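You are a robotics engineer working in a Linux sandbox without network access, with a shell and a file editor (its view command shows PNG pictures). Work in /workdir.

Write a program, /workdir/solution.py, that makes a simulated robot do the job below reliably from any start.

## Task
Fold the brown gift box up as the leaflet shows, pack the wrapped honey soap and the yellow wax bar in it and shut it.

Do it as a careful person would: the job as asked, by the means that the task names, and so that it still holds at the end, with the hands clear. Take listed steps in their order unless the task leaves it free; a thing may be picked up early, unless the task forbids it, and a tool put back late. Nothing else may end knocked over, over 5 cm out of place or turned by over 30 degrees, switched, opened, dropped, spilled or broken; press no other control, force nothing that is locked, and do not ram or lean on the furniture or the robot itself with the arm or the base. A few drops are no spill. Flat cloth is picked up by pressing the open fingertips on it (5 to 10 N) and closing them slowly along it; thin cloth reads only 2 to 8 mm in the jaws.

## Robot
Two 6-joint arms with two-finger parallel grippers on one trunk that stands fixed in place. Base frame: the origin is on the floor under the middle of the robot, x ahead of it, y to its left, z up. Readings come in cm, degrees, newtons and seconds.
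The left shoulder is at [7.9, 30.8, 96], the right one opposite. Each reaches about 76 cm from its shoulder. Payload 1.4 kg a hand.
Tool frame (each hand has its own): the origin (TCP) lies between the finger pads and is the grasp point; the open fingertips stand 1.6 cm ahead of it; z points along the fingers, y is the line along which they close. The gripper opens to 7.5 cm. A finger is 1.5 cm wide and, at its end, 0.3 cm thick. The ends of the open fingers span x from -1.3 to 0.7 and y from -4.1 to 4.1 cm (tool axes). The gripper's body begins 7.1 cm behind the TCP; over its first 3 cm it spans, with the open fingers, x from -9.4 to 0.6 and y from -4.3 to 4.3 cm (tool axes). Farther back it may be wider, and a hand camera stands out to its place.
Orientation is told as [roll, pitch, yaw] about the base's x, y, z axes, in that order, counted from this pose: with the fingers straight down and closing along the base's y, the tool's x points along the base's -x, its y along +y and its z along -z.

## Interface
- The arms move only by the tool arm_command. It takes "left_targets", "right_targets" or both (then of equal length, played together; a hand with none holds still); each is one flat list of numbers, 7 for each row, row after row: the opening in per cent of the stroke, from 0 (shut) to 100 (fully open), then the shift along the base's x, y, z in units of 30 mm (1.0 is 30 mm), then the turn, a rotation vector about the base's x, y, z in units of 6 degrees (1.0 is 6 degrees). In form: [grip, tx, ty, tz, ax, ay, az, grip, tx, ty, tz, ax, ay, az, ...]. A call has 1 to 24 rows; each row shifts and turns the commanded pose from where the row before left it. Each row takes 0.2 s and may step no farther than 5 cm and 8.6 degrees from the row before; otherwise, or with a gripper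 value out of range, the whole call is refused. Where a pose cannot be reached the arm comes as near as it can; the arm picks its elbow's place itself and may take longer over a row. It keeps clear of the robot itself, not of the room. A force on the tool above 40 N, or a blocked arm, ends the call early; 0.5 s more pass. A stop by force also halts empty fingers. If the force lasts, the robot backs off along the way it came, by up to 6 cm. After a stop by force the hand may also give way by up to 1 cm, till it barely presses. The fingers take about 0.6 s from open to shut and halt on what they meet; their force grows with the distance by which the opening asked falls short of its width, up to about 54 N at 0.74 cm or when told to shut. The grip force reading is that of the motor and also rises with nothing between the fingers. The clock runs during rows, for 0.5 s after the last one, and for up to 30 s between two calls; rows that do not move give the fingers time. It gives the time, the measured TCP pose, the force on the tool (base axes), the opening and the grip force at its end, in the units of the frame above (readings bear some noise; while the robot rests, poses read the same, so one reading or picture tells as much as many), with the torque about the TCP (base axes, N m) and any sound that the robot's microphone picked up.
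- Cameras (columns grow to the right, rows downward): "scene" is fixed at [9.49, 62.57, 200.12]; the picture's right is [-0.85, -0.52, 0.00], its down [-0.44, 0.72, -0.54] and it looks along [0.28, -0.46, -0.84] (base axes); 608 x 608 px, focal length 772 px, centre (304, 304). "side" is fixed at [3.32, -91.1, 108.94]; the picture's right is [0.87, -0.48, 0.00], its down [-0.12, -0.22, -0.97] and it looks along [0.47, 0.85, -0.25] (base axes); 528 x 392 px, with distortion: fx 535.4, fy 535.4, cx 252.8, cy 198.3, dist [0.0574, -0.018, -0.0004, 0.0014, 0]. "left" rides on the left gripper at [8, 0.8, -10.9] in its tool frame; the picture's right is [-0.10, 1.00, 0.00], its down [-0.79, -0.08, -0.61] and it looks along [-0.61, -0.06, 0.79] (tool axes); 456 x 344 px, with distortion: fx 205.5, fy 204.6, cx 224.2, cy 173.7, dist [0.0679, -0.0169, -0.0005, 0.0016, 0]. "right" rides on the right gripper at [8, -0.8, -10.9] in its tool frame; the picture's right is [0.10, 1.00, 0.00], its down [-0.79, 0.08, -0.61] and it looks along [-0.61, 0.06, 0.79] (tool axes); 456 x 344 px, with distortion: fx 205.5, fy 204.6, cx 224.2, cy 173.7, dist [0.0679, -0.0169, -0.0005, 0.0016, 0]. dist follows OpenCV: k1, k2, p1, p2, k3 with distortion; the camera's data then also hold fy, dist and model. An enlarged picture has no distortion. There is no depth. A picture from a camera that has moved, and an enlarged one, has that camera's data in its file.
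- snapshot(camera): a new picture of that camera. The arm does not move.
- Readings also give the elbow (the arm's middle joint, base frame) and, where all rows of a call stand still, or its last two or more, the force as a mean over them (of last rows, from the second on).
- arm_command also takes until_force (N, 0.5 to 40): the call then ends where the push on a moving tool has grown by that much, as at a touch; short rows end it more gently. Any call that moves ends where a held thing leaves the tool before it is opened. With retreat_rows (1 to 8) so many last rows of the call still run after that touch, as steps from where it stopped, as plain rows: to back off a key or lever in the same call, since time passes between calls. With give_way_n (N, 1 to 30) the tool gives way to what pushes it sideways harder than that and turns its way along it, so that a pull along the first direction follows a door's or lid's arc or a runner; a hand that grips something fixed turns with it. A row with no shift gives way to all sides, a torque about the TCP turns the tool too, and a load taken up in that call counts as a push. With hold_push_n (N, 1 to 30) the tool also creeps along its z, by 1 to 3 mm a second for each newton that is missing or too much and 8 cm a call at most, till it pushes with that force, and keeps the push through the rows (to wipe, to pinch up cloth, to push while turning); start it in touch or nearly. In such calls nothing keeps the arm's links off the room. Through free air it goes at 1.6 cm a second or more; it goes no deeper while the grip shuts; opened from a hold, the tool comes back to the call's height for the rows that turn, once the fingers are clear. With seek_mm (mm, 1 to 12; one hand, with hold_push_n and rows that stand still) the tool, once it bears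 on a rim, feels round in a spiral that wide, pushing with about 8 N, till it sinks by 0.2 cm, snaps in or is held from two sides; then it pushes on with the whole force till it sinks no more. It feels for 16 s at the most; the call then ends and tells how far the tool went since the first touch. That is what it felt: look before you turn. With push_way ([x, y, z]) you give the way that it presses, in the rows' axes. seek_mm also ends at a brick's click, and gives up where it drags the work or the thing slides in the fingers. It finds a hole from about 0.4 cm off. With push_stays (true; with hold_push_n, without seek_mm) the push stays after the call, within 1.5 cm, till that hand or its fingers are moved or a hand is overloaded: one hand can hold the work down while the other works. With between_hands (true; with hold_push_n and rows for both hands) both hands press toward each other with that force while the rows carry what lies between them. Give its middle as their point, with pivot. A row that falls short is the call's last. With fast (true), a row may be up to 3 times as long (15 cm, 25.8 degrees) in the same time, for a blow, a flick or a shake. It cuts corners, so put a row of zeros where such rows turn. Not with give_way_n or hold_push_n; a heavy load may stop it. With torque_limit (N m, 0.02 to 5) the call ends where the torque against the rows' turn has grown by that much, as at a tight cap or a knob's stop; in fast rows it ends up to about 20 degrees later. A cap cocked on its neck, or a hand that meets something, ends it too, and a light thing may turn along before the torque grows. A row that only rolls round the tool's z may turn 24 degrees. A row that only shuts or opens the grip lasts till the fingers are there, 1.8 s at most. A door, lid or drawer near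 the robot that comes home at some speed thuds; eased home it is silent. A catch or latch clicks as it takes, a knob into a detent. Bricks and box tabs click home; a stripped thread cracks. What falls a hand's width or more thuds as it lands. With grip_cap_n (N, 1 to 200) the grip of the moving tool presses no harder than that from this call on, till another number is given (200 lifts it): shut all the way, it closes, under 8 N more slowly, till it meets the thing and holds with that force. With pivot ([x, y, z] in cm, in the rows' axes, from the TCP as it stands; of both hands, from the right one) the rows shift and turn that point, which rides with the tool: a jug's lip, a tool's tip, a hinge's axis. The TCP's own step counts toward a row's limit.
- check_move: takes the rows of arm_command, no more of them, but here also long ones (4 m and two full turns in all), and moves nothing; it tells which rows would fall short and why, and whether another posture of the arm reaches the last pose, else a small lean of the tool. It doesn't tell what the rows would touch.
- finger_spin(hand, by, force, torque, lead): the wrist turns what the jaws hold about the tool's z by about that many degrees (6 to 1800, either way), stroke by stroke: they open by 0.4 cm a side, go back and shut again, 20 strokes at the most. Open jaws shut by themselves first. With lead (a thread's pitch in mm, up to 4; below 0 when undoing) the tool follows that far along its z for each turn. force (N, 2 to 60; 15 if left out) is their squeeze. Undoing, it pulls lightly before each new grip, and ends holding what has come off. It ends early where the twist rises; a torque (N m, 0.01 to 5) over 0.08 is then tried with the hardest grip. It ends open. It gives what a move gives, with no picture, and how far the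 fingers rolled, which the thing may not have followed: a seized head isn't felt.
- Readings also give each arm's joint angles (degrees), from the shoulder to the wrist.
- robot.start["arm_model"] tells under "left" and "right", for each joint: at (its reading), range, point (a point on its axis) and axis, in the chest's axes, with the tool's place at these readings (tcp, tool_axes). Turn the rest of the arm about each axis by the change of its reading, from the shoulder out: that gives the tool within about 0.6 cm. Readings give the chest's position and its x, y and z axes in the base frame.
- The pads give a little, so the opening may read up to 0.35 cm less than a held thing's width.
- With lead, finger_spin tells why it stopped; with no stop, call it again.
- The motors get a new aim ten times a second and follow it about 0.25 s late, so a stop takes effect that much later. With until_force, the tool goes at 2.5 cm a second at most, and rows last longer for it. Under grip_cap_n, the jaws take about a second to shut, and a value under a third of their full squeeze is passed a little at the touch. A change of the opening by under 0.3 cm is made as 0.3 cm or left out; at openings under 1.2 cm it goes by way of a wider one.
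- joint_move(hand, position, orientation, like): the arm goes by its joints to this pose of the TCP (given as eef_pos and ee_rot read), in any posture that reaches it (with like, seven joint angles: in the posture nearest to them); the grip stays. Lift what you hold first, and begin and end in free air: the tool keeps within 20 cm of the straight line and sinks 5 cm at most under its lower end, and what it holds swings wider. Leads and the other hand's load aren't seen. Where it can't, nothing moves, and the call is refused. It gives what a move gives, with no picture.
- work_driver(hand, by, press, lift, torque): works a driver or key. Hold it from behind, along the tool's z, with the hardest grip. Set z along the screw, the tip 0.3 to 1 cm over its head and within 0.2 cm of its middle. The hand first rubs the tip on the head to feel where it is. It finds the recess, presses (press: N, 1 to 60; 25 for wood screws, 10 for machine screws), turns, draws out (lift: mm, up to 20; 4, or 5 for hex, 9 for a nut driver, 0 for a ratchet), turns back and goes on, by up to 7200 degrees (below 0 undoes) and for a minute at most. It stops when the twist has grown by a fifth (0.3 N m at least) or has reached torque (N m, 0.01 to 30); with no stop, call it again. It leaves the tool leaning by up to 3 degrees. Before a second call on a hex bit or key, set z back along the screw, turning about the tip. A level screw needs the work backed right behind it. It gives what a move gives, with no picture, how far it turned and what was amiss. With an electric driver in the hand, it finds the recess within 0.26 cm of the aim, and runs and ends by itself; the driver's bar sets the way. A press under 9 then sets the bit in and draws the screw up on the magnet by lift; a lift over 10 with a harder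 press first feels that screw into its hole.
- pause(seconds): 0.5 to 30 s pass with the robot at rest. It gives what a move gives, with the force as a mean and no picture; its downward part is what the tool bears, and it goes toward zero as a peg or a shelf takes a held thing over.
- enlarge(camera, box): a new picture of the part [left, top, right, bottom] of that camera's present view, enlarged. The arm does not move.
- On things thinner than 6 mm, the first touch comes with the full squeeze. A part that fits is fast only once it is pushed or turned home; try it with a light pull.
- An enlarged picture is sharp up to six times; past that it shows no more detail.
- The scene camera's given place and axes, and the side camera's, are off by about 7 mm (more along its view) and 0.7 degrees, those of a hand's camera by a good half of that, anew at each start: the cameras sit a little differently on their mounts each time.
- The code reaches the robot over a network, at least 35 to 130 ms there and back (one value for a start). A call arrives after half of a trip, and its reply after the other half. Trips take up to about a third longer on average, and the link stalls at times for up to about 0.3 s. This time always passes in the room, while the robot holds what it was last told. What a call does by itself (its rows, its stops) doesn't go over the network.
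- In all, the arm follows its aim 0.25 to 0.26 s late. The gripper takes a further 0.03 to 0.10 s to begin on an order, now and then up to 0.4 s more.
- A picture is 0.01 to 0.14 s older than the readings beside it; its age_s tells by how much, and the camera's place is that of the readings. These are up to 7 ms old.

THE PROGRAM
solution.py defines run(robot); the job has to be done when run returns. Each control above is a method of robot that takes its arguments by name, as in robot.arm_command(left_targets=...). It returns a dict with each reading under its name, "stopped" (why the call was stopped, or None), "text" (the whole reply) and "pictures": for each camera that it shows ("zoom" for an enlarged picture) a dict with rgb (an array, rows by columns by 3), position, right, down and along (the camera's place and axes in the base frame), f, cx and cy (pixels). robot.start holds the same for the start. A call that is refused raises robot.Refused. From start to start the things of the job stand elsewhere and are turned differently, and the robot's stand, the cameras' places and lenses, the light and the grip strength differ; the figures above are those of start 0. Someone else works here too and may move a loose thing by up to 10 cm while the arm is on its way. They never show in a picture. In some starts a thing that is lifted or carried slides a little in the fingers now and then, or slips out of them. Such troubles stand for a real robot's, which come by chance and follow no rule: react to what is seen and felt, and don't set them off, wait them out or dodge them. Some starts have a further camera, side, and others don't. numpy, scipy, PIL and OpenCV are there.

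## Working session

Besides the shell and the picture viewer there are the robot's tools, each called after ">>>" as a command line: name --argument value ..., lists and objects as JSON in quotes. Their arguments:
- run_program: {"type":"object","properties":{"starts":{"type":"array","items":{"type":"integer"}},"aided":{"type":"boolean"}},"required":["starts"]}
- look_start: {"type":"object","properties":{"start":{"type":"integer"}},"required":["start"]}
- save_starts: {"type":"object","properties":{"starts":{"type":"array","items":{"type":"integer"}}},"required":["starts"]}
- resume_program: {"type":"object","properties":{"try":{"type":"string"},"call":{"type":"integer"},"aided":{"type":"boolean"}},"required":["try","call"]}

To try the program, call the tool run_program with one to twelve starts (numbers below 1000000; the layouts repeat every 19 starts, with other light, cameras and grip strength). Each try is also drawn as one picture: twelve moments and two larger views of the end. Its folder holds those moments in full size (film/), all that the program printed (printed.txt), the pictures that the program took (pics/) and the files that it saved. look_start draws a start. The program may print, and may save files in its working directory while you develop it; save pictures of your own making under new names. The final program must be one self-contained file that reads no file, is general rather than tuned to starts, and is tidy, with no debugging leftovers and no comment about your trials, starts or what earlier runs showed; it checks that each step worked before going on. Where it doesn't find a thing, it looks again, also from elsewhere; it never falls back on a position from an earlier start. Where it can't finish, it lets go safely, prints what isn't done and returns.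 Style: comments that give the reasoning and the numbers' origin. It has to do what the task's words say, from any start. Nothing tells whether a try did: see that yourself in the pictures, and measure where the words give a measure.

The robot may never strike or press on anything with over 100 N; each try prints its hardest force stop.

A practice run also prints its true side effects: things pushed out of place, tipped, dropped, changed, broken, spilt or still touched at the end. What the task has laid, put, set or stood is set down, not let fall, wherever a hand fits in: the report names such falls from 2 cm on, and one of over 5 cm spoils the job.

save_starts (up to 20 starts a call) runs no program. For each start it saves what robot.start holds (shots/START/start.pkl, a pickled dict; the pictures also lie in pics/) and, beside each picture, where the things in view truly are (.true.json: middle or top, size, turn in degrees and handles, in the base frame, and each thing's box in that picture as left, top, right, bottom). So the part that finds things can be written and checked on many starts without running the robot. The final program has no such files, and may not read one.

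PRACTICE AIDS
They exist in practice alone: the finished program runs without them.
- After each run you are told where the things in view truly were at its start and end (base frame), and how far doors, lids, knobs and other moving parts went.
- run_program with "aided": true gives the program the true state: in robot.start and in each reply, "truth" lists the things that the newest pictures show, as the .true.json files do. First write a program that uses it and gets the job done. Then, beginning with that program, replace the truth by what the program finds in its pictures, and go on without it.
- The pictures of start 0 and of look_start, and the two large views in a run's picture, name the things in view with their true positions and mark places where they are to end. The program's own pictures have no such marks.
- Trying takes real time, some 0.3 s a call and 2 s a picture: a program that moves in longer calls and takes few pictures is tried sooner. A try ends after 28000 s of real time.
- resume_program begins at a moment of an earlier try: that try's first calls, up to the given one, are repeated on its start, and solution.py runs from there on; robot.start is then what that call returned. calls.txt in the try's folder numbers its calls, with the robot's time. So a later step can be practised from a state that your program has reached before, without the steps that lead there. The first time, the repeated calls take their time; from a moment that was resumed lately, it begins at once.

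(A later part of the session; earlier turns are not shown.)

```bash
cd /workdir; cat fin/40_vision*
```

```text
# ======================================================================================
# Seeing. The card is found by laying its model's outline onto the edges in pictures.
# ======================================================================================

# Colour is taken as (log R/G, log R/B), which hardly changes with the light's strength.
# Against the green cloth the card reads (0.34, 0.44), the pale wall and the leaflet about
# (0.2, 0.2), the soap's wrapper (0.3, 0.6) and the wax (0.5, 1.3).
CARD_TINT = np.array([0.34, 0.44])

Outline = namedtuple("Outline", "panel point out free")


class Picture:
    """An undistorted picture, where it was taken from, and what its pixels look like."""

    def __init__(self, camera, data, locate, errors):
        self.camera, self.f, self.centre = camera, data["f"], np.array([data["cx"], data["cy"]])
        self.locate, self.eye, self.slope = locate, locate(errors), None
        self.rgb, self.truth, self.n = data["rgb"], data.get("truth"), DEV.n  #DEV
        # A little blur and a floor of 6 grey levels keep the grain out of dark parts.
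        logs = np.log(cv2.GaussianBlur(data["rgb"].astype(np.float32), (0, 0), 0.7) + 6)
        self.tint = logs[..., :1] - logs[..., 1:]
        self.light, self.glare = logs[..., 1], logs[..., 0] > np.log(248)
        # In glare the wax and the soap's wrapper both fade to cream: log G/B is 0.26 or more
        # for these, and less than 0.2 for white paper.
        self.cream = np.where(self.glare, ramp(logs[..., 1] - logs[..., 2], 0.23, 0.04), -1)
        self.clear = np.ones(self.light.shape, np.uint8)    # 0 where the robot is in the way

    def cloth_tint(self):
        """The cloth's colour. Cloth and card fill most of the table before the robot, so look
        for two common colours that differ as these two do."""
        spots = block(np.arange(24, 60), np.arange(-40, 40), (TABLE,))
        spots = spots[(self.sample(self.clear, spots) > 0.99) & (self.sample(self.light, spots) > 4)]
        tints = np.stack([self.sample(self.tint[..., i], spots) for i in (0, 1)], axis=1)

        def near(red):
            return tints[np.abs(tints[:, 0] - red) < 0.06]

        red = max(np.arange(-0.6, 0.2, 0.02),
                  key=lambda r: len(near(r)) ** 0.5 + 0.8 * len(near(r + CARD_TINT[0])) ** 0.5)
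        return np.median(np.r_[near(red), near(red + CARD_TINT[0]) - CARD_TINT], axis=0)

    def balance(self, cloth):
        """Take out the camera's colour cast; card is then > 0, anything else < 0."""
        self.tint = self.tint - cloth.astype(np.float32)
        # Where red is at the top of its range, it is truly higher. Cloth is never that bright.
        self.tint += (self.glare * np.maximum(0.3 - self.tint[..., 0], 0))[..., None]
        self.card = ramp(self.tint, (0.17, 0.3), 0.1).min(axis=2)

    def pixels(self, points):
        local = (points - self.eye[:3, 3]) @ self.eye[:3, :3]
        return self.centre - 0.5 + self.f * local[..., :2] / np.maximum(local[..., 2:], 0.01)

    def sample(self, image, points):
        """The image's values where it shows these points; 0 outside the picture."""
        pixels = self.pixels(points)
        return map_coordinates(image, [pixels[..., 1], pixels[..., 0]], order=1, output=float)

    def hide(self, points):
        """Mark a convex part of the robot as in the way."""
        points = points[(points - self.eye[:3, 3]) @ self.eye[:3, 2] > 1]
        if len(points) > 2:
            cv2.fillConvexPoly(self.clear, cv2.convexHull(self.pixels(points).astype(np.int32)), 0)

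    def outline(self, frames, whole=False):
        """The card's visible contour: free (nothing of it behind) or in front of itself."""
        eye, rotations = self.eye[:3, 3], frames[RIM_PANEL, :3, :3]
        point = np.einsum("nij,nj->ni", rotations, RIM_POINT) + frames[RIM_PANEL, :3, 3]
        outward, face = np.einsum("nij,nj->ni", rotations, RIM_OUT), rotations[:, :, 2]
        along, ray = np.cross(face, outward), point - eye
        out = unit(np.cross(ray, along))
        out *= np.sign((out * outward).sum(axis=1))[:, None]
        # Of the cut edge's two sides, the one that lies farther out makes the contour.
        point = point + face * CARD / 2 * np.sign((out * face).sum(axis=1))[:, None]
        keep = (whole | (self.sample(self.clear, point) > 0.99)) & (norm(np.cross(unit(ray), along)) > 0.3)
        ray, past = ray[keep], (point + 0.25 * out)[keep] - eye
        hidden_by = (1 - first_hit(frames, eye, ray)) * norm(ray)
        behind = first_hit(frames, eye, past)
        # Card beyond a crease lies in much the same plane; that makes no contour.
        drop = ((np.minimum(behind, 9)[:, None] * past - ray) * face[keep]).sum(axis=1)
        free = np.isinf(behind)
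        seen = (hidden_by < 0.4) & (free | (((behind - 1) * norm(ray) > 1.2) & (np.abs(drop) > 0.5)))
        keep[keep] = seen
        return Outline(RIM_PANEL[keep], point[keep], out[keep], free[seen])

    def crossings(self, outline, reach):
        """How far out of each contour point the nearest fitting edge lies (inf: none)."""
        step = max(0.05, reach / 25)
        wide = max(1, round(0.2 / step))
        count = int(reach / step) + wide + 1
        offsets = np.arange(-count, count + 1) * step
        points = outline.point[:, None] + offsets[:, None] * outline.out[:, None]
        card, light, clear = (self.sample(image, points)
                              for image in (self.card, self.light, self.clear))

        def beside(values, by):
            return values[:, wide + by:values.shape[1] - wide - 1 + by]

        # A free edge is where card colour ends.
        inner, outer = beside(card, 0), beside(card, 1)
        ends = ((inner > 0) & (outer <= 0) & (beside(card, -wide) > 0)
                & (beside(card, wide + 1) < -0.3))
        # Card before card shows only as a step in brightness, of 15 % at least.
        jump = np.abs(beside(light, wide) - beside(light, 1 - wide))
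        steps = ((jump > 0.15) & (jump >= np.roll(jump, 1, axis=1))
                 & (jump > np.roll(jump, -1, axis=1)) & (beside(card, wide + 1) > 0))
        free = outline.free[:, None]
        where = offsets[wide:-wide - 1] + step * np.where(
            free, inner / np.maximum(inner - outer, 1e-6), 0.5)
        found = np.where(free, ends, steps) & (beside(clear, -wide) * beside(clear, wide + 1) > 0.99)
        where = np.where(found, where, np.inf)
        return where[np.arange(len(where)), np.abs(where).argmin(axis=1)]

    def agreement(self, shape):
        """For each contour point: its panel, whether it is free, whether an edge is there."""
        outline = self.outline(panel_frames(shape))
        return outline.panel, outline.free, np.abs(self.crossings(outline, 0.35)) < 0.35

    def equations(self, shape, reach, ignored):
        """Misses between model and picture (cm), their weights, and how they change with the
        shape and with a nudge of the camera."""
        frames = panel_frames(shape)
        outline = self.outline(frames)
        miss = self.crossings(outline, reach)
        found = np.isfinite(miss) & ~ignored[outline.panel]
        point, out = outline.point[found], outline.out[found]

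        def turning(centre):
            return np.radians(np.cross(point - centre, out))

        by_fold = np.stack([turning(apply(frame, panel.point)) @ (frame[:3, :3] @ panel.axis)
                            for frame, panel in zip(frames, PANELS.values())], axis=1)
        by_shape = np.c_[out[:, :2], turning(np.r_[shape[:2], 0])[:, 2],
                         by_fold * CARRIED_BY[outline.panel[found]]]
        by_camera = -np.c_[out, turning(self.eye[:3, 3])]
        return miss[found], np.where(outline.free[found], 1, 0.3), by_shape, by_camera


def slopes(function, at):
    """How a vector changes with each of its function's arguments."""
    return np.stack([(function(at + step) - function(at)) / 0.01 for step in 0.01 * np.eye(len(at))],
                    axis=1)


def slide_outline(pictures, shape, reach, turn, step):
    """The shape, shifted and turned on a grid to where its outline best parts card from cloth."""
    shifts = block(*[np.arange(-reach, reach + 0.1, step)] * 2, (0,))
    turns = np.arange(-turn, turn + 0.1, 3 * step)
    scores, middle = np.zeros((len(turns), len(shifts))), np.r_[shape[:2], 0]
    for picture in pictures:
        outline = picture.outline(panel_frames(shape), whole=True)
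        point, out = (a[outline.free][::3] for a in (outline.point, outline.out))
        for score, deg in zip(scores, turns):
            inner, outer = (picture.sample(picture.card * picture.clear, shifts[:, None]
                                           + apply(about(middle, Z, deg), point + by * out))
                            for by in (-0.7 * step, 0.7 * step))
            score += (inner - outer).sum(axis=1)
    i, j = np.unravel_index(scores.argmax(), scores.shape)
    return np.r_[shape[:2] + shifts[j, :2], shape[2] + turns[i], shape[3:]]


class Eyes:
    """A Kalman filter over the card's shape and the errors of both arms and the scene camera.
    While the card lies flat it is the target on which all of these are measured."""

    SHAPE = slice(0, 20)
    ERRORS = {"scene": slice(20, 26), "left": slice(26, 48), "right": slice(48, 70)}
    NO_PANEL = np.zeros(len(PANELS), bool)

    def __init__(self, hands):
        self.hands, self.cloth, self.sway = hands, {}, 0
        self.calibrating, self.floor, self.pictures = True, [], []
        self.cameras = hands.robot.start["pictures"]
        # The blank lies flat somewhere within the arms' reach.
        self.mean = np.r_[42, np.zeros(25), ARM_ERRORS, ARM_ERRORS]
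        self.covariance = np.diag(np.r_[30, 30, 180, [0.05] * 17, [0.8] * 6, ARM_SPREAD, ARM_SPREAD] ** 2)

    @property
    def shape(self):
        return self.mean[self.SHAPE]

    @property
    def box(self):
        return on_table(*self.mean[:3])

    def angle(self, name):
        return self.mean[3 + INDEX[name]]

    def expect(self, box):
        self.mean[:3] = box[0, 3], box[1, 3], yaw_of(box)

    def expect_angles(self, angles):
        for name, angle in angles.items():
            self.mean[3 + INDEX[name]] = angle

    def lock(self, angles):
        """These creases can move no more."""
        self.expect_angles(angles)
        for name in angles:
            i = 3 + INDEX[name]
            self.covariance[i] = self.covariance[:, i] = self.sway[i - 3] = 0
            self.covariance[i, i] = 0.01

    def ignore_floor(self, edge):
        """The wooden floor before the table's near edge has the card's colour."""
        self.floor = [block(edge - np.arange(0, 60, 3), np.arange(-90, 91, 3), (TABLE,))]

    def robot_parts(self, camera):
        """Convex parts that cover the robot as far as it can stand in this camera's view."""
        cube = block(*[(-4, 4)] * 3)
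        parts = [block((-15, 14), (-50, 50), (84, 91))] if camera == "scene" else []
        for arm in self.hands.arms:
            tool, hand = self.hands.where(arm), hand_parts(self.hands.gap(arm))
            if arm.name == camera:
                parts += [apply(tool, part) for part in hand[:3]]
                continue
            # From the shoulder to the hand, by way of the motor that sticks out at the wrist.
            _, points, directions = arm.chain(arm.read_joints(self.hands.reading))
            bones = np.r_[points[1:5], [points[4] + s * directions[4] for s in (-4, 4, 0)],
                          [apply(tool, (-4.4, 0, -11))]]
            parts += [apply(tool, part) for part in hand]
            parts += [np.r_[a + cube, b + cube] for a, b in zip(bones, bones[1:])]
        return parts

    def shoot(self, camera, middle=None, half=30):
        """Take a picture; the scene camera is zoomed to half cm around a middle. Enlarged
        pictures come without distortion, so the hands' cameras are 'enlarged' in full."""
        known = self.cameras[camera]
        size = np.array(known["rgb"].shape[1::-1])
        if camera == "scene":
            middle = apply(self.box, (0, 4, 4)) if middle is None else middle
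            local = apply(inverse(camera_pose(known)), middle)
            centre = np.array([known["cx"], known["cy"]]) + known["f"] * local[:2] / local[2]
            radius = min(half * known["f"] / local[2], size.min() / 2)
            corner = np.clip(centre - radius, 0, size - 2 * radius)
            frame = np.r_[corner, corner + 2 * radius]

            def locate(errors):
                return nudged(camera_pose(known), errors)
        else:
            arm, frame = getattr(self.hands, camera), np.r_[0, 0, size]
            tool = arm.locator(self.hands.reading)

            def locate(errors):
                return tool(errors) @ nudged(arm.camera, errors[12:18])

        reply = self.hands.call("enlarge", camera=camera, box=[int(n) for n in frame])
        reply["pictures"]["zoom"]["truth"] = reply.get("truth")  #DEV
        picture = Picture(camera, reply["pictures"]["zoom"], locate, self.mean[self.ERRORS[camera]])
        for part in self.robot_parts(camera) + self.floor:
            picture.hide(part)
        if camera not in self.cloth:
            self.cloth[camera] = picture.cloth_tint()
        picture.balance(self.cloth[camera])
        return picture

    def accept(self, mean, covariance):
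        self.mean, self.covariance = mean, covariance
        for arm in self.hands.arms:
            arm.errors = mean[self.ERRORS[arm.name]]
            arm.aim = arm.aim._replace(pose=arm.model(arm.aim.joints, arm.errors))

    def relocate(self, pictures):
        """Place pictures as well as the cameras are known now."""
        for picture in pictures:
            picture.eye = picture.locate(self.mean[self.ERRORS[picture.camera]])

    def fit(self, pictures, guess, reaches, covariance, ignored=NO_PANEL):
        """The filter's update, begun from a guess; each round looks for edges less far (cm).
        Each picture also gets six unknowns of its own for the joints' play."""
        count = len(self.mean)
        prior = np.r_[self.mean, np.zeros(6 * len(pictures))]
        play = np.concatenate([PLAY / (20 if p.camera == "scene" else 1) for p in pictures])
        known = np.diag(np.r_[np.zeros(count), play ** -2])
        known[:count, :count] = np.linalg.inv(covariance)
        state = np.r_[guess, prior[count:]]
        links = []
        for i, picture in enumerate(pictures):
            columns = self.ERRORS[picture.camera]
            link = np.zeros((columns.stop - columns.start, len(state)))
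            link[:, columns], link[:6, count + 6 * i:count + 6 * i + 6] = np.eye(len(link)), np.eye(6)
            links.append(link)
            if picture.slope is None:
                picture.slope = slopes(lambda e: difference(picture.locate(e), picture.eye), link @ state)
        for reach in reaches:
            rows = []
            for picture, link in zip(pictures, links):
                picture.eye = picture.locate(link @ state)
                miss, weight, by_shape, by_camera = picture.equations(state[self.SHAPE], reach, ignored)
                slope = by_camera @ picture.slope @ link
                slope[:, self.SHAPE] = by_shape
                rows.append((miss, weight, slope))
            miss, weight, slope = map(np.concatenate, zip(*rows))
            step = np.zeros(len(state))
            for _ in range(4):      # weigh down the edges that belong to something else
                trust = weight / (1 + ((slope @ step - miss) / (0.35 * reach)) ** 2) ** 2
                trust /= (0.1 + 0.3 * reach) ** 2
                information = known + slope.T @ (slope * trust[:, None])
                step = np.linalg.solve(information, slope.T @ (trust * miss) + known @ (prior - state))
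            state = state + step
        for picture, link in zip(pictures, links):
            picture.eye = picture.locate(link @ state)
        return state[:count], np.linalg.inv(information)[:count, :count]

    @staticmethod
    def merit(pictures, shape, ignored=NO_PANEL):
        """Contour points that lie on edges count for a shape, the others against it."""
        panel, free, found = map(np.concatenate, zip(*(p.agreement(shape) for p in pictures)))
        return np.sum(np.where(free, 1, 0.5) * (found - 0.45) * ~ignored[panel])

    def scan(self, pictures, shape, folds):
        """Try each crease through its range, leaving out the panels that hang on later ones."""
        loose = [INDEX[name] for name in folds]
        for name, (low, high) in folds.items():
            index = loose.pop(0)
            later = CARRIED_BY[:, loose].any(axis=1)
            # Steps that move the farthest edge by about half a centimetre.
            angles = np.arange(low, high + 1, {"back": 1.5, "floor": 1.5, "lid": 2}.get(name, 4))
            trials = np.tile(shape, (len(angles), 1))
            trials[:, 3 + index] = angles
            shape = max(trials, key=lambda trial: self.merit(pictures, trial, later))
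        return shape

    def absorb(self, pictures, moved=0.5, folds=None):
        """Update the card's shape from pictures, after it may have moved by about so many cm
        and the creases in folds may have gone to any angle within their (low, high).
        Tells whether the model fits them; if not, nothing is changed."""
        folds = folds or {}
        loose = [INDEX[name] for name in folds]
        ignored = CARRIED_BY[:, loose].any(axis=1)
        fits = []
        for search in (None, (12, 36, 1.5), (27, 180, 3))[2 * (moved > 20):]:
            start, slack = self.mean.copy(), np.zeros(len(self.mean))
            slack[:3] = np.array([1, 1, 3]) * (search[0] if search else moved)
            slack[self.SHAPE][3:] = self.sway
            slack[self.SHAPE][3:][loose] = 40
            covariance = self.covariance + np.diag(slack ** 2)
            for name, (low, high) in folds.items():
                start[3 + INDEX[name]] = np.clip(self.angle(name), low, high)
            if search:
                self.relocate(pictures)
                start[self.SHAPE] = slide_outline(pictures, start[self.SHAPE], *search)
            reaches = (3.5, 3, 2.5, 2, 1.5, 1, 0.7)[0 if search or self.calibrating or moved > 1 else 3:]
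            placed = self.fit(pictures, start, reaches, covariance, ignored)[0]
            placed[self.SHAPE] = self.scan(pictures, placed[self.SHAPE], folds)
            # Two guesses at the creases: as the scan has them, and as they were expected.
            for guess, first in [(placed, ())] + [(start, reaches)] * bool(folds):
                mean, spread = self.fit(pictures, guess, first + (1, 0.7, 0.5, 0.35, 0.3), covariance)
                _, free, found = map(np.concatenate, zip(*(p.agreement(mean[self.SHAPE]) for p in pictures)))
                fits.append((self.merit(pictures, mean[self.SHAPE]), found[free], mean, spread,
                             [p.eye for p in pictures]))
            _, found, mean, covariance, eyes = max(fits, key=lambda fit: fit[0])
            for picture, eye in zip(pictures, eyes):
                picture.eye = eye
            dev_fit(self, pictures, mean, covariance, found, folds)  #DEV
            if len(found) < 50:     # too little of the card is in view to tell
                return False
            if found.mean() > 0.8:  # a right fit has some 90 % of the free contour on edges
                break
        if found.mean() > 0.6:
            self.accept(mean, covariance)
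        return found.mean() > 0.6

    def glance(self, moved=0.5, folds=None):
        """Measure the card anew from where the hands are, if enough of it is to be seen."""
        self.pictures = [self.shoot(camera) for camera in ("left", "right", "scene")]
        return self.absorb(self.pictures, moved, folds)

    def look(self, moved=0.5, folds=None):
        if not self.glance(moved, folds):
            raise Trouble("the box is not to be seen as expected")

    def measure_fingertips(self, arm, pictures):
        """Tie a hand's camera to its open fingertips. They are what stays dark in all of its
        pictures; their ends lie at x = 0.6, y = +-3.9, z = 1.55 in the tool frame."""
        view = pictures[0]
        light = np.percentile([p.light for p in pictures], 70, axis=0)
        columns = self.ERRORS[arm.name]

        def expected(errors):
            local = apply(inverse(nudged(arm.camera, errors[12:18])), block((0.6,), (-3.9, 3.9), (1.55,)))
            return (view.centre - 0.5 + view.f * local[:, :2] / local[:, 2:]).ravel()

        seen = []
        for x, y in expected(self.mean[columns]).reshape(2, 2).astype(int):
            window = light[y - 14:y + 22, x - 14:x + 15]
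            dark = window < np.log(np.exp([np.percentile(window, 5), np.median(window[:5])]).mean())
            top = np.argmax(dark.sum(axis=1) >= 2)
            seen += [x - 14 + np.nonzero(dark[top:top + 4])[1].mean(), y - 14 + top - 0.5]
        slope = np.zeros((4, len(self.mean)))
        slope[:, columns] = slopes(expected, self.mean[columns])
        miss = seen - expected(self.mean[columns])
        spread = np.linalg.inv(slope @ self.covariance @ slope.T + 0.7 ** 2 * np.eye(4))   # 0.7 px of error
        log("tips", arm.name, miss, miss @ spread @ miss)  #DEV
        if miss @ spread @ miss < 25:
            gain = self.covariance @ slope.T @ spread
            self.accept(self.mean + gain @ miss, self.covariance - gain @ slope @ self.covariance)

    def begin_folding(self):
        """A folded box is a worse target than the flat blank: keep the errors as they are now,
        and let creases sway by a few degrees from one look to the next."""
        self.covariance = np.diag(np.r_[np.ones(20), np.full(50, 1e-6)])
        self.calibrating, self.sway = False, np.r_[0.3, np.full(len(PANELS) - 1, 4.0)]
```

```bash
cd /workdir; cat fin/10_geom* fin/20_card* fin/30_arm*
```

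```text
import re
from collections import namedtuple
from copy import copy
from functools import partial

import cv2
import numpy as np
from scipy.ndimage import distance_transform_edt, map_coordinates
from scipy.spatial.transform import Rotation

# ======================================================================================
# Geometry. Lengths are in cm, angles in degrees, forces in N; a pose is a 4x4 matrix.
# ======================================================================================

X, Y, Z = np.eye(3)
ZERO = np.zeros(3)
DOWN = np.diag([-1.0, 1.0, -1.0])   # the tool's axes at roll = pitch = yaw = 0
TABLE = 74.0                        # height of the table top


def sin(deg):
    return np.sin(np.radians(deg))


def cos(deg):
    return np.cos(np.radians(deg))


def norm(v):
    return np.linalg.norm(v, axis=-1)


def unit(v):
    return v / (norm(v)[..., None] + 1e-12)


def wrap(deg, period=360):
    return (deg + period / 2) % period - period / 2


def ramp(values, at, width):
    """A soft threshold: -1 well under it, 1 well over it."""
    return np.clip((values - at) / width, -1, 1)


def polar(centre, deg, radius):
    return centre[0] + radius * cos(deg), centre[1] + radius * sin(deg)


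def rot(axis, deg):
    """Rotation matrix about a unit axis."""
    x, y, z = axis
    skew = np.array([[0, -z, y], [z, 0, -x], [-y, x, 0]])
    return np.eye(3) + sin(deg) * skew + (1 - cos(deg)) * skew @ skew


def from_rotvec(v):
    return rot(unit(v), norm(v))


def axes(z, x):
    """Rotation matrix with the given z axis, and its x axis as near to x as can be."""
    z = unit(z)
    x = unit(x - z * (x @ z))
    return np.stack([x, np.cross(z, x), z], axis=1)


def pose(rotation=np.eye(3), position=ZERO):
    m = np.eye(4)
    m[:3, :3], m[:3, 3] = rotation, position
    return m


def on_table(x, y, yaw):
    return pose(rot(Z, yaw), (x, y, TABLE))


def yaw_of(m):
    return np.degrees(np.arctan2(m[1, 0], m[0, 0]))


def apply(m, points):
    return np.asarray(points, float) @ m[:3, :3].T + m[:3, 3]


def inverse(m):
    return pose(m[:3, :3].T, -m[:3, :3].T @ m[:3, 3])


def shifted(m, by):
    return pose(m[:3, :3], m[:3, 3] + by)


def about(point, axis, deg):
    """The motion that turns about a line."""
    r = rot(axis, deg)
    return pose(r, point - r @ point)


def difference(a, b):
    """Shift and rotation vector that take pose b to pose a."""
    turn = Rotation.from_matrix(a[:3, :3] @ b[:3, :3].T).as_rotvec(degrees=True)
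    return np.r_[a[:3, 3] - b[:3, 3], turn]


def nudged(m, by):
    """Pose m moved by such a shift and rotation vector."""
    return pose(from_rotvec(by[3:]) @ m[:3, :3], m[:3, 3] + by[:3])


def blend(a, b, share):
    return nudged(a, share * difference(b, a))


def squared_up(columns, position):
    """A pose from axes that were rounded for printing."""
    u, _, vt = np.linalg.svd(np.array(columns, float).T)
    return pose(u @ vt, position)


def camera_pose(data):
    return squared_up([data["right"], data["down"], data["along"]], data["position"])


# ======================================================================================
# The card: a mailer blank of 17 stiff panels. Its frame lies on the table under the
# middle of the floor panel: u to the right, v toward the lid, w up. The outline and the
# creases are those of the flat blank, measured in pictures from straight above.
# ======================================================================================

CARD = 0.28                                  # thickness
SIDE, WALL, HEIGHT = 9.33, 5.4, 6.3          # half length, half width, height of the box
LID, TUCK, TUCK_END = 11.69, 22.16, 27.94    # v of the lid's and tuck's creases, and its end
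WING = 8.17                                  # u of the wings' creases
CENTROID = np.array([0, 5.6, 0])             # of the flat blank

Panel = namedtuple("Panel", "parent point axis outline")


def blank_panels():
    """Each panel with its crease; a positive angle folds it toward the box's inside."""
    def panel(parent, point, axis, outline):
        return Panel(parent, np.array([*point, CARD / 2]), np.array([*axis, 0.0]),
                     np.array(outline, float))

    def both_sides(half):
        return half + [(-u, v) for u, v in half[::-1]]

    panels = {
        # The floor's own "crease" is its back edge, about which the whole box can tip.
        "floor": panel(None, (0, WALL), (-1, 0), both_sides([(SIDE, -WALL), (SIDE, WALL)])),
        "front": panel("floor", (0, -WALL), (-1, 0), both_sides(
            [(0.01, -10.63), (0.55, -10.78), (0.98, -11.2), (1.09, -11.71), (9.05, -11.71),
             (9.05, -WALL)])),
        "back": panel("floor", (0, WALL), (1, 0), both_sides([(9.05, WALL), (9.05, 11.75)])),
        "lid": panel("back", (0, LID), (1, 0), both_sides([(8.3, LID), (8.3, 22.25)])),
        "tuck": panel("lid", (0, TUCK), (1, 0), both_sides(
            [(7.77, TUCK), (7.77, 25.78), (7.62, 26.55), (7.05, 27.35), (6.42, 27.76),
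             (5.55, TUCK_END)])),
    }
    ear = [(9, 5.77), (13.65, 5.77), (14.02, 6.17), (14.02, 9.94), (11.48, 11.37), (9, 11.53)]
    right_hand_flaps = (
        ("front ear", "front", 9.0, [(u, -v) for u, v in ear]),
        ("back ear", "back", 9.0, ear),
        ("outer", "floor", SIDE, [(SIDE, -5.42), (9.95, -5.56), (15.72, -5.56), (15.72, 5.56),
                                  (9.95, 5.56), (SIDE, 5.42)]),
        ("top", "outer", 15.63, [(15.63, -5.12), (16.31, -5.1), (16.31, 5.1), (15.63, 5.12)]),
        ("inner", "top", 16.31, [(16.31, -5.1), (22.48, -4.82), (22.48, -3.93), (22.78, -3.68),
                                 (22.78, -2), (22.48, -1.78), (22.48, 1.78), (22.78, 2),
                                 (22.78, 3.68), (22.48, 3.93), (22.48, 4.82), (16.31, 5.1)]),
        ("wing", "lid", WING, [(WING, 12.05), (9.12, 12.16), (9.98, 12.5), (10.92, 13.12),
                               (11.85, 14), (12.82, 15.2), (13.63, 16.46), (13.63, 19.66),
                               (WING, 21.66)]),
    )
    for side, sign in (("right ", 1), ("left ", -1)):
        for name, parent, u, outline in right_hand_flaps:
            panels[side + name] = panel(parent if parent in panels else side + parent,
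                                        (sign * u, 0), (0, -sign), np.array(outline) * (sign, 1))
    return panels


PANELS = blank_panels()
INDEX = {name: i for i, name in enumerate(PANELS)}


def panel_frames(shape):
    """Where each panel is. A shape is x, y and yaw of the card, then each panel's angle."""
    frames = []
    for panel, angle in zip(PANELS.values(), shape[3:]):
        parent = frames[INDEX[panel.parent]] if panel.parent else on_table(*shape[:3])
        frames.append(parent @ about(panel.point, panel.axis, angle))
    return np.array(frames)


def carried_by():
    """[i, j]: does panel i move when crease j folds?"""
    table = np.eye(len(PANELS), dtype=bool)
    for i, panel in enumerate(PANELS.values()):
        if panel.parent:
            table[i] |= table[INDEX[panel.parent]]
    return table


def rim_points(outlines, step):
    """Points along outlines: the outline's number, the point, the outward direction."""
    rows = []
    for i, corners in enumerate(outlines):
        following = np.roll(corners, -1, axis=0)
        sense = np.sign(np.sum(corners[:, 0] * following[:, 1] - corners[:, 1] * following[:, 0]))
        for a, b in zip(corners, following):
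            du, dv = sense * unit(b - a)
            count = int(norm(b - a) / step + 0.2)
            rows += [(i, *(a + (b - a) * (k + 0.5) / count), CARD / 2, dv, -du, 0)
                     for k in range(count)]
    rows = np.array(rows)
    return rows[:, 0].astype(int), rows[:, 1:4], rows[:, 4:]


def panel_charts():
    """For each panel, which cells of 0.5 mm it covers; the flat blank fits in +-30 cm."""
    charts = np.zeros((len(PANELS), 1201, 1201), np.uint8)
    for chart, panel in zip(charts, PANELS.values()):
        cv2.fillPoly(chart, [np.round(panel.outline * 20 + 600).astype(np.int32)], 1)
    return charts > 0


CARRIED_BY = carried_by()
RIM_STEP = 0.6
RIM_PANEL, RIM_POINT, RIM_OUT = rim_points([p.outline for p in PANELS.values()], RIM_STEP)
CHARTS = panel_charts()


def chart_cells(points):
    cells = np.clip(points[..., :2] * 20 + 600.5, 0, 1200).astype(int)
    return cells[..., 1], cells[..., 0]


def on_blank(points):
    """Which of these points in the card's frame lie on the flat blank?"""
    return CHARTS.any(axis=0)[chart_cells(points)]


def first_hit(frames, eye, rays):
    """How many ray lengths from the eye each ray first meets the card (inf: never)."""
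    rotations = frames[:, :3, :3]
    origin = np.einsum("pi,pij->pj", eye - frames[:, :3, 3], rotations)
    local = rays @ rotations
    far = (CARD / 2 - origin[:, 2:]) / (local[..., 2] + 1e-9)
    rows, columns = chart_cells(origin[:, None] + far[..., None] * local)
    inside = CHARTS[np.arange(len(frames))[:, None], rows, columns]
    return np.where(inside & (far > 0), far, np.inf).min(axis=0)


# ======================================================================================
# The arms. Their readings are off by up to 1.5 cm and 6 degrees and their joints are soft,
# so every move is planned in true poses and turned into commands through a model.
# ======================================================================================

TIP = np.array([0.05, 0, 1.6])      # the shut fingers' end, in the tool frame
OPEN = 7.5                          # the jaws' widest gap

# Degrees per N m: the give of the motors' position loops (80 and 10 N m/rad), which the
# readings show, and that of the gears behind them, which they don't.
MOTOR_GIVE = np.degrees(1 / np.array([80, 80, 80, 10, 10, 10]))
GEAR_GIVE = np.array([0.095, 0.095, 0.095, 0.33, 0.33, 0.33])
FRICTION_LAG = np.array([0.06, 0.25, 0.12, 0.12, 0.2, 0.08])     # degrees that a joint trails

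# An arm's 22 unknown errors and their spread: the joints' zeros, the mount of the arm and
# that of its camera (a shift and a turn each), and the sag of joints 2 to 5 per N m of
# their load. PLAY is what is left over at each joint from one pose to the next.
ARM_ERRORS = np.r_[np.zeros(18), 0.03, 0.04, 0.3, 0.35]
ARM_SPREAD = np.r_[1.5, 1.5, 1.5, 2, 2.5, 2.5, 0.6, 0.6, 0.6, 1.2, 1.2, 0.5,
                   0.6, 0.4, 0.4, 0.6, 0.6, 0.6, 0.05, 0.05, 0.1, 0.15]
PLAY = np.array([0.15, 0.12, 0.15, 0.25, 0.25, 0.25])

# One waypoint: the tool's true pose, the jaws' gap, the force to push with and the point of
# the tool that pushes. What is left out stays as it was.
To = namedtuple("To", "pose gap force point", defaults=(None,) * 4)
# One row: the same, with the joints, the way each last moved, how far beyond them the motors
# are aimed, and the pose that is commanded for that.
Aim = namedtuple("Aim", "pose gap force point joints way lead command")


class Trouble(Exception):
    """A step did not go as planned."""


def tool_at(place, rotation, point=TIP):
    """The pose that puts a point of the tool at a place."""
    return pose(rotation, place - rotation @ point)


def block(xs, ys, zs):
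    return np.array([(x, y, z) for x in xs for y in ys for z in zs], float)


def hand_parts(gap):
    """The hand as convex parts, with a margin: two fins, the body, the camera's stick."""
    fins = [np.r_[block((-0.8, 1), (s * (gap / 2 - 0.25), s * (gap / 2 + 0.5)), (1.9,)),
                  block((-7.3, 1), (s * (gap / 2 - 0.25), s * (gap / 2 + 2.4)), (-5.4, -7.6))]
            for s in (-1, 1)]
    return fins + [block((-9.9, 1), (-4.8, 4.8), (-5.4, -11)),
                   block((0, 10.5), (-2.5, 2.5), (-9.5, -14))]


class Arm:
    def __init__(self, start, name):
        self.name, self.side = name, 1 if name == "left" else -1
        model, chest = start["arm_model"][name], np.array(start["chest position"])
        self.used = [0, 1, 3, 4, 5, 6]      # the third of the seven readings is no joint
        self.zero, self.limits, points, directions = (
            np.array(model[key], float)[self.used] for key in ("at", "range", "point", "axis"))
        self.points, self.directions = points + chest, unit(directions)
        self.tool = squared_up(model["tool_axes"], np.array(model["tcp"]) + chest)
        self.camera = inverse(self.read_pose(start)) @ camera_pose(start["pictures"][name])
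        self.errors = ARM_ERRORS.copy()
        self.aim = Aim(None, OPEN, ZERO, TIP, None, None, None, None)
        self.halt(start)
        self.stopped = False    # since a stop, the commanded pose is known only roughly
        self.trail = []         # the poses through which a bar in the jaws has come

    def read_pose(self, reading):
        turn = Rotation.from_euler("xyz", reading[self.name + "_ee_rot"], degrees=True)
        return pose(turn.as_matrix() @ DOWN, reading[self.name + "_eef_pos"])

    def read_joints(self, reading):
        return np.array(reading[self.name + "_joint angles"])[self.used]

    def recount(self, reading):
        """In free air the command lies just the friction's lag beyond the reading."""
        self.aim = self.aim._replace(command=self.chain(self.read_joints(reading) + self.aim.lead)[0])

    def halt(self, reading):
        """After a stop the robot counts on from where it stands."""
        self.aim = self.aim._replace(force=ZERO, point=TIP)
        self.aim = self.aim._replace(pose=self.true_pose(reading), joints=self.read_joints(reading),
                                     way=np.zeros(6), lead=np.zeros(6), command=self.read_pose(reading))
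        self.bias = np.zeros(6)

    def chain(self, joints):
        """The tool's pose as the robot reckons it, and each joint's place and axis."""
        m, points, directions = np.eye(4), [], []
        for point, direction, turn in zip(self.points, self.directions, joints - self.zero):
            points.append(apply(m, point))
            directions.append(m[:3, :3] @ direction)
            m = m @ about(point, direction, turn)
        return m @ self.tool, np.array(points), np.array(directions)

    def jacobian(self, joints, point=ZERO):
        tool, points, directions = self.chain(joints)
        return np.r_[np.radians(np.cross(directions, apply(tool, point) - points)).T, directions.T]

    def torques(self, joints, force, point):
        return np.degrees(force @ self.jacobian(joints, point)[:3]) / 100

    def model(self, joints, errors):
        """The tool's true pose at these joint readings, with nothing pushing on it."""
        tool, points, directions = self.chain(joints)
        # Rough masses (kg) of the links; the fitted sag takes up their error.
        centres = np.r_[(points[1:3] + points[2:4]) / 2, points[4:], [apply(tool, (-4.4, 0, -9))]]
        masses = np.triu(np.ones((4, 5))) * (1.4, 1, 0.45, 0.4, 0.7)
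        levers = masses @ centres - masses.sum(axis=1)[:, None] * points[1:5]
        load = 0.098 * (levers[:, 0] * directions[1:5, 1] - levers[:, 1] * directions[1:5, 0])
        tool = self.chain(joints + errors[:6] + np.r_[0, errors[18:] * load, 0])[0]
        middle = pose(position=(35, 0, 80))
        return nudged(middle, errors[6:12]) @ inverse(middle) @ tool

    def locator(self, reading):
        """The tool's true pose at this reading, as a function of the arm's errors."""
        joints = self.read_joints(reading)
        rounding = inverse(self.chain(joints)[0]) @ self.read_pose(reading)
        joints = joints - GEAR_GIVE * self.torques(joints, self.aim.force, self.aim.point)
        return lambda errors: self.model(joints, errors) @ rounding

    def true_pose(self, reading):
        return self.locator(reading)(self.errors)

    def solve(self, goal, joints, point=TIP):
        """Joints that bring the tool to a true pose, and by how much they miss (cm, degrees).
        At a joint's limit the turn gives way, not the point."""
        low, high = self.limits[:, 0] + 2, self.limits[:, 1] - 2
        weight = np.array([1, 1, 1, 0.02, 0.02, 0.02])
        for _ in range(25):
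            now = self.model(joints, self.errors)
            miss = np.r_[apply(goal, point) - apply(now, point), difference(goal, now)[3:]]
            if np.abs(miss).max() < 0.03:
                break
            slope = self.jacobian(joints, point) * weight[:, None]
            for _ in range(3):
                step = np.linalg.solve(slope.T @ slope + 1e-6 * np.eye(6), slope.T @ (miss * weight))
                blocked = ((joints <= low) & (step < 0)) | ((joints >= high) & (step > 0))
                if not blocked.any():
                    break
                slope[:, blocked] = 0
            if np.abs(step).max() < 0.01:
                break
            joints = np.clip(joints + step * min(1, 15 / np.abs(step).max()), low, high)
        return joints, norm(miss[:3]), norm(miss[3:])

    def reaches(self, poses, lean=1):
        """The joints at each pose of a path, or None if one of them is out of reach."""
        joints, path = np.array([-20 * self.side, 30, 80, 40, 80, -20 * self.side]), []
        for goal in poses:
            joints, miss, turn = self.solve(goal, joints)
            if miss > 0.1 or turn > lean:
                return None
            path.append(joints)
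        return path

    def plan(self, waypoints, step, turn, slack):
        """Rows through the waypoints, which may be missed by slack cm. A force is made by
        aiming as far beyond the pose as the joints give under it."""
        rows, last = [], self.aim
        for to in waypoints:
            to = to if isinstance(to, To) else To(to)
            goal, gap, force, point = (old if new is None else new for new, old in zip(to, last))
            span = difference(goal, last.pose)
            count = int(max(norm(span[:3]) / step, norm(span[3:]) / turn,
                            norm(force - last.force) / 3) + 0.999) or 1
            first = last
            for share in np.arange(1, count + 1) / count:
                now, push = nudged(first.pose, share * span), first.force + share * (force - first.force)
                joints, miss, lean = self.solve(now, last.joints, point)
                if miss > slack or lean > 40:
                    raise Trouble(f"the {self.name} hand cannot reach {np.round(now[:3, 3])}")
                way = np.clip(last.way + (joints - last.joints) / 0.3, -1, 1)
                lead = (self.bias + way * FRICTION_LAG
                        + (MOTOR_GIVE + GEAR_GIVE) * self.torques(joints, push, point))
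                last = Aim(self.model(joints, self.errors) if max(miss, lean) > 0.1 else now,
                           first.gap + share * (gap - first.gap), push, point, joints, way, lead,
                           self.chain(np.clip(joints + lead, *self.limits.T))[0])
                rows.append(last)
        return rows


class Hands:
    """Moves both arms and keeps the newest readings."""

    def __init__(self, robot):
        self.robot, self.reading, self.clicks = robot, robot.start, 0
        self.left, self.right = self.arms = Arm(robot.start, "left"), Arm(robot.start, "right")

    def other(self, arm):
        return self.right if arm is self.left else self.left

    def call(self, control, **arguments):
        reply = getattr(self.robot, control)(**arguments)
        dev_call(self, control, reply)  #DEV
        if "left_eef_pos" in reply:
            self.reading = reply
        self.clicks += sum(line.count("click") for line in re.findall(r"heard:.*", reply["text"]))
        return reply

    def where(self, arm):
        return arm.true_pose(self.reading)

    def gap(self, arm):
        return self.reading[arm.name + "_gripper_width"]

    def wait(self, seconds):
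        self.call("pause", seconds=seconds)

    @staticmethod
    def row(gap, change):
        return [float(np.clip(100 * gap / OPEN, 0, 100)), *map(float, change / (3, 3, 3, 6, 6, 6))]

    def move(self, arm, *waypoints, beside=(), step=3.0, turn=7.5, slack=0.5, **options):
        """Move an arm through waypoints, at most step cm and turn degrees a row; the other
        arm goes through the waypoints beside at the same time."""
        plans = {arm: arm.plan(waypoints, step, turn, slack)}
        if beside:
            plans[self.other(arm)] = self.other(arm).plan(beside, step, turn, slack)
        count = max(map(len, plans.values()))
        plans = {a: rows + rows[-1:] * (count - len(rows)) for a, rows in plans.items()}
        at, hitches = 0, 0
        while at < count:
            targets, sent = {a.name + "_targets": [] for a in plans}, []
            before = [a.aim for a in self.arms]
            while at < count and len(sent) < 24:
                changes = {a: difference(rows[at].command, a.aim.command) for a, rows in plans.items()}
                parts = 1 + int(max(max(norm(c[:3]) / 4.8, norm(c[3:]) / 8.4) for c in changes.values()))
                for a, change in changes.items():
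                    a.aim = plans[a][at]._replace(command=nudged(a.aim.command, change / parts))
                    targets[a.name + "_targets"] += self.row(a.aim.gap, change / parts)
                sent.append((at, {a: a.aim for a in plans}))
                at += parts == 1
            try:
                reply = self.call("arm_command", **targets, **options)
            except self.robot.Refused as refusal:
                self.left.aim, self.right.aim = before
                raise Trouble(f"the move was refused: {refusal}")
            short = re.search(r"out of reach.*?row (\d+).*short by ([\d.]+) cm", reply["text"])
            if not (reply["stopped"] or short):
                continue
            # Card that touches both fingers counts as held, and ends the call when it slides
            # off them. That is no trouble, as it is with a bar.
            slid = not arm.trail and "left the tool" in reply["text"] and re.search(r"in row (\d+)", reply["text"])
            hitches += 1
            self.left.stopped = self.right.stopped = True
            if hitches > 8 or (reply["stopped"] and not slid):
                for a in self.arms:
                    a.halt(reply)
                raise Trouble(f"the move was stopped: {reply['stopped'] or 'out of reach'}")
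            # The call ended in that row, and the robot counts on from where it has got to.
            at, aims = sent[min(int((slid or short).group(1)), len(sent)) - 1]
            at += not slid
            for a in self.arms:
                a.aim = aims.get(a, a.aim)
                if slid:
                    plans.setdefault(a, [a.aim] * count)
                    a.aim = a.aim._replace(command=a.read_pose(reply))
                elif f"{a.name} hand out of reach" in reply["text"]:
                    a.recount(reply)
            if not slid and float(short.group(2)) > slack + 1:
                raise Trouble("the hands are in each other's way or too near the robot")

    def grip(self, arm, gap, force=200):
        """Open or shut the jaws, wait till they rest, and tell their gap."""
        for _ in range(3):
            before = self.gap(arm)
            self.move(arm, To(gap=gap), grip_cap_n=force)
            if abs(self.gap(arm) - before) < 0.1 or abs(self.gap(arm) - gap) < 0.15:
                break
        return self.gap(arm)

    def lag(self, arm):
        """From where the pushing point is to where it should be."""
        return apply(arm.aim.pose, arm.aim.point) - apply(self.where(arm), arm.aim.point)

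    def steer(self, arm, gain):
        """Make the next rows allow for a share of what the arm now lags behind."""
        miss = difference(arm.aim.pose, self.where(arm))
        arm.bias = arm.bias + gain * np.linalg.solve(arm.jacobian(arm.aim.joints), miss)

    def settle(self, arm, rounds=1):
        """In free air, take out the few millimetres by which friction stops the arm short."""
        for _ in range(rounds):
            if norm(self.lag(arm)) > 0.08:
                self.steer(arm, 1)
                self.move(arm, To())

    def push_along(self, arm, waypoints, each=2, step=0.6, gain=0.7):
        """Move against the card's resistance, correcting the lag on the way."""
        for i in range(0, len(waypoints), each):
            self.move(arm, *waypoints[i:i + each], step=step)
            dev_lag(self, arm)  #DEV
            self.steer(arm, gain)

    def travel(self, arm, *waypoints, step=3.0):
        """Move through free air: corrections that were made elsewhere no longer hold."""
        arm.bias = np.zeros(6)
        self.move(arm, *waypoints, step=step, slack=6)

    def can_follow(self, arm, poses, lean=1):
        """Are these poses in reach one after the other, and clear of the robot itself?"""
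        path = arm.reaches(poses, lean)
        if path is None:
            return False
        rows, last = [], arm.aim.command
        for joints in path:
            command = arm.chain(joints)[0]
            rows += self.row(arm.aim.gap, difference(command, last))
            last = command
        return "short" not in self.call("check_move", **{arm.name + "_targets": rows})["text"]
```

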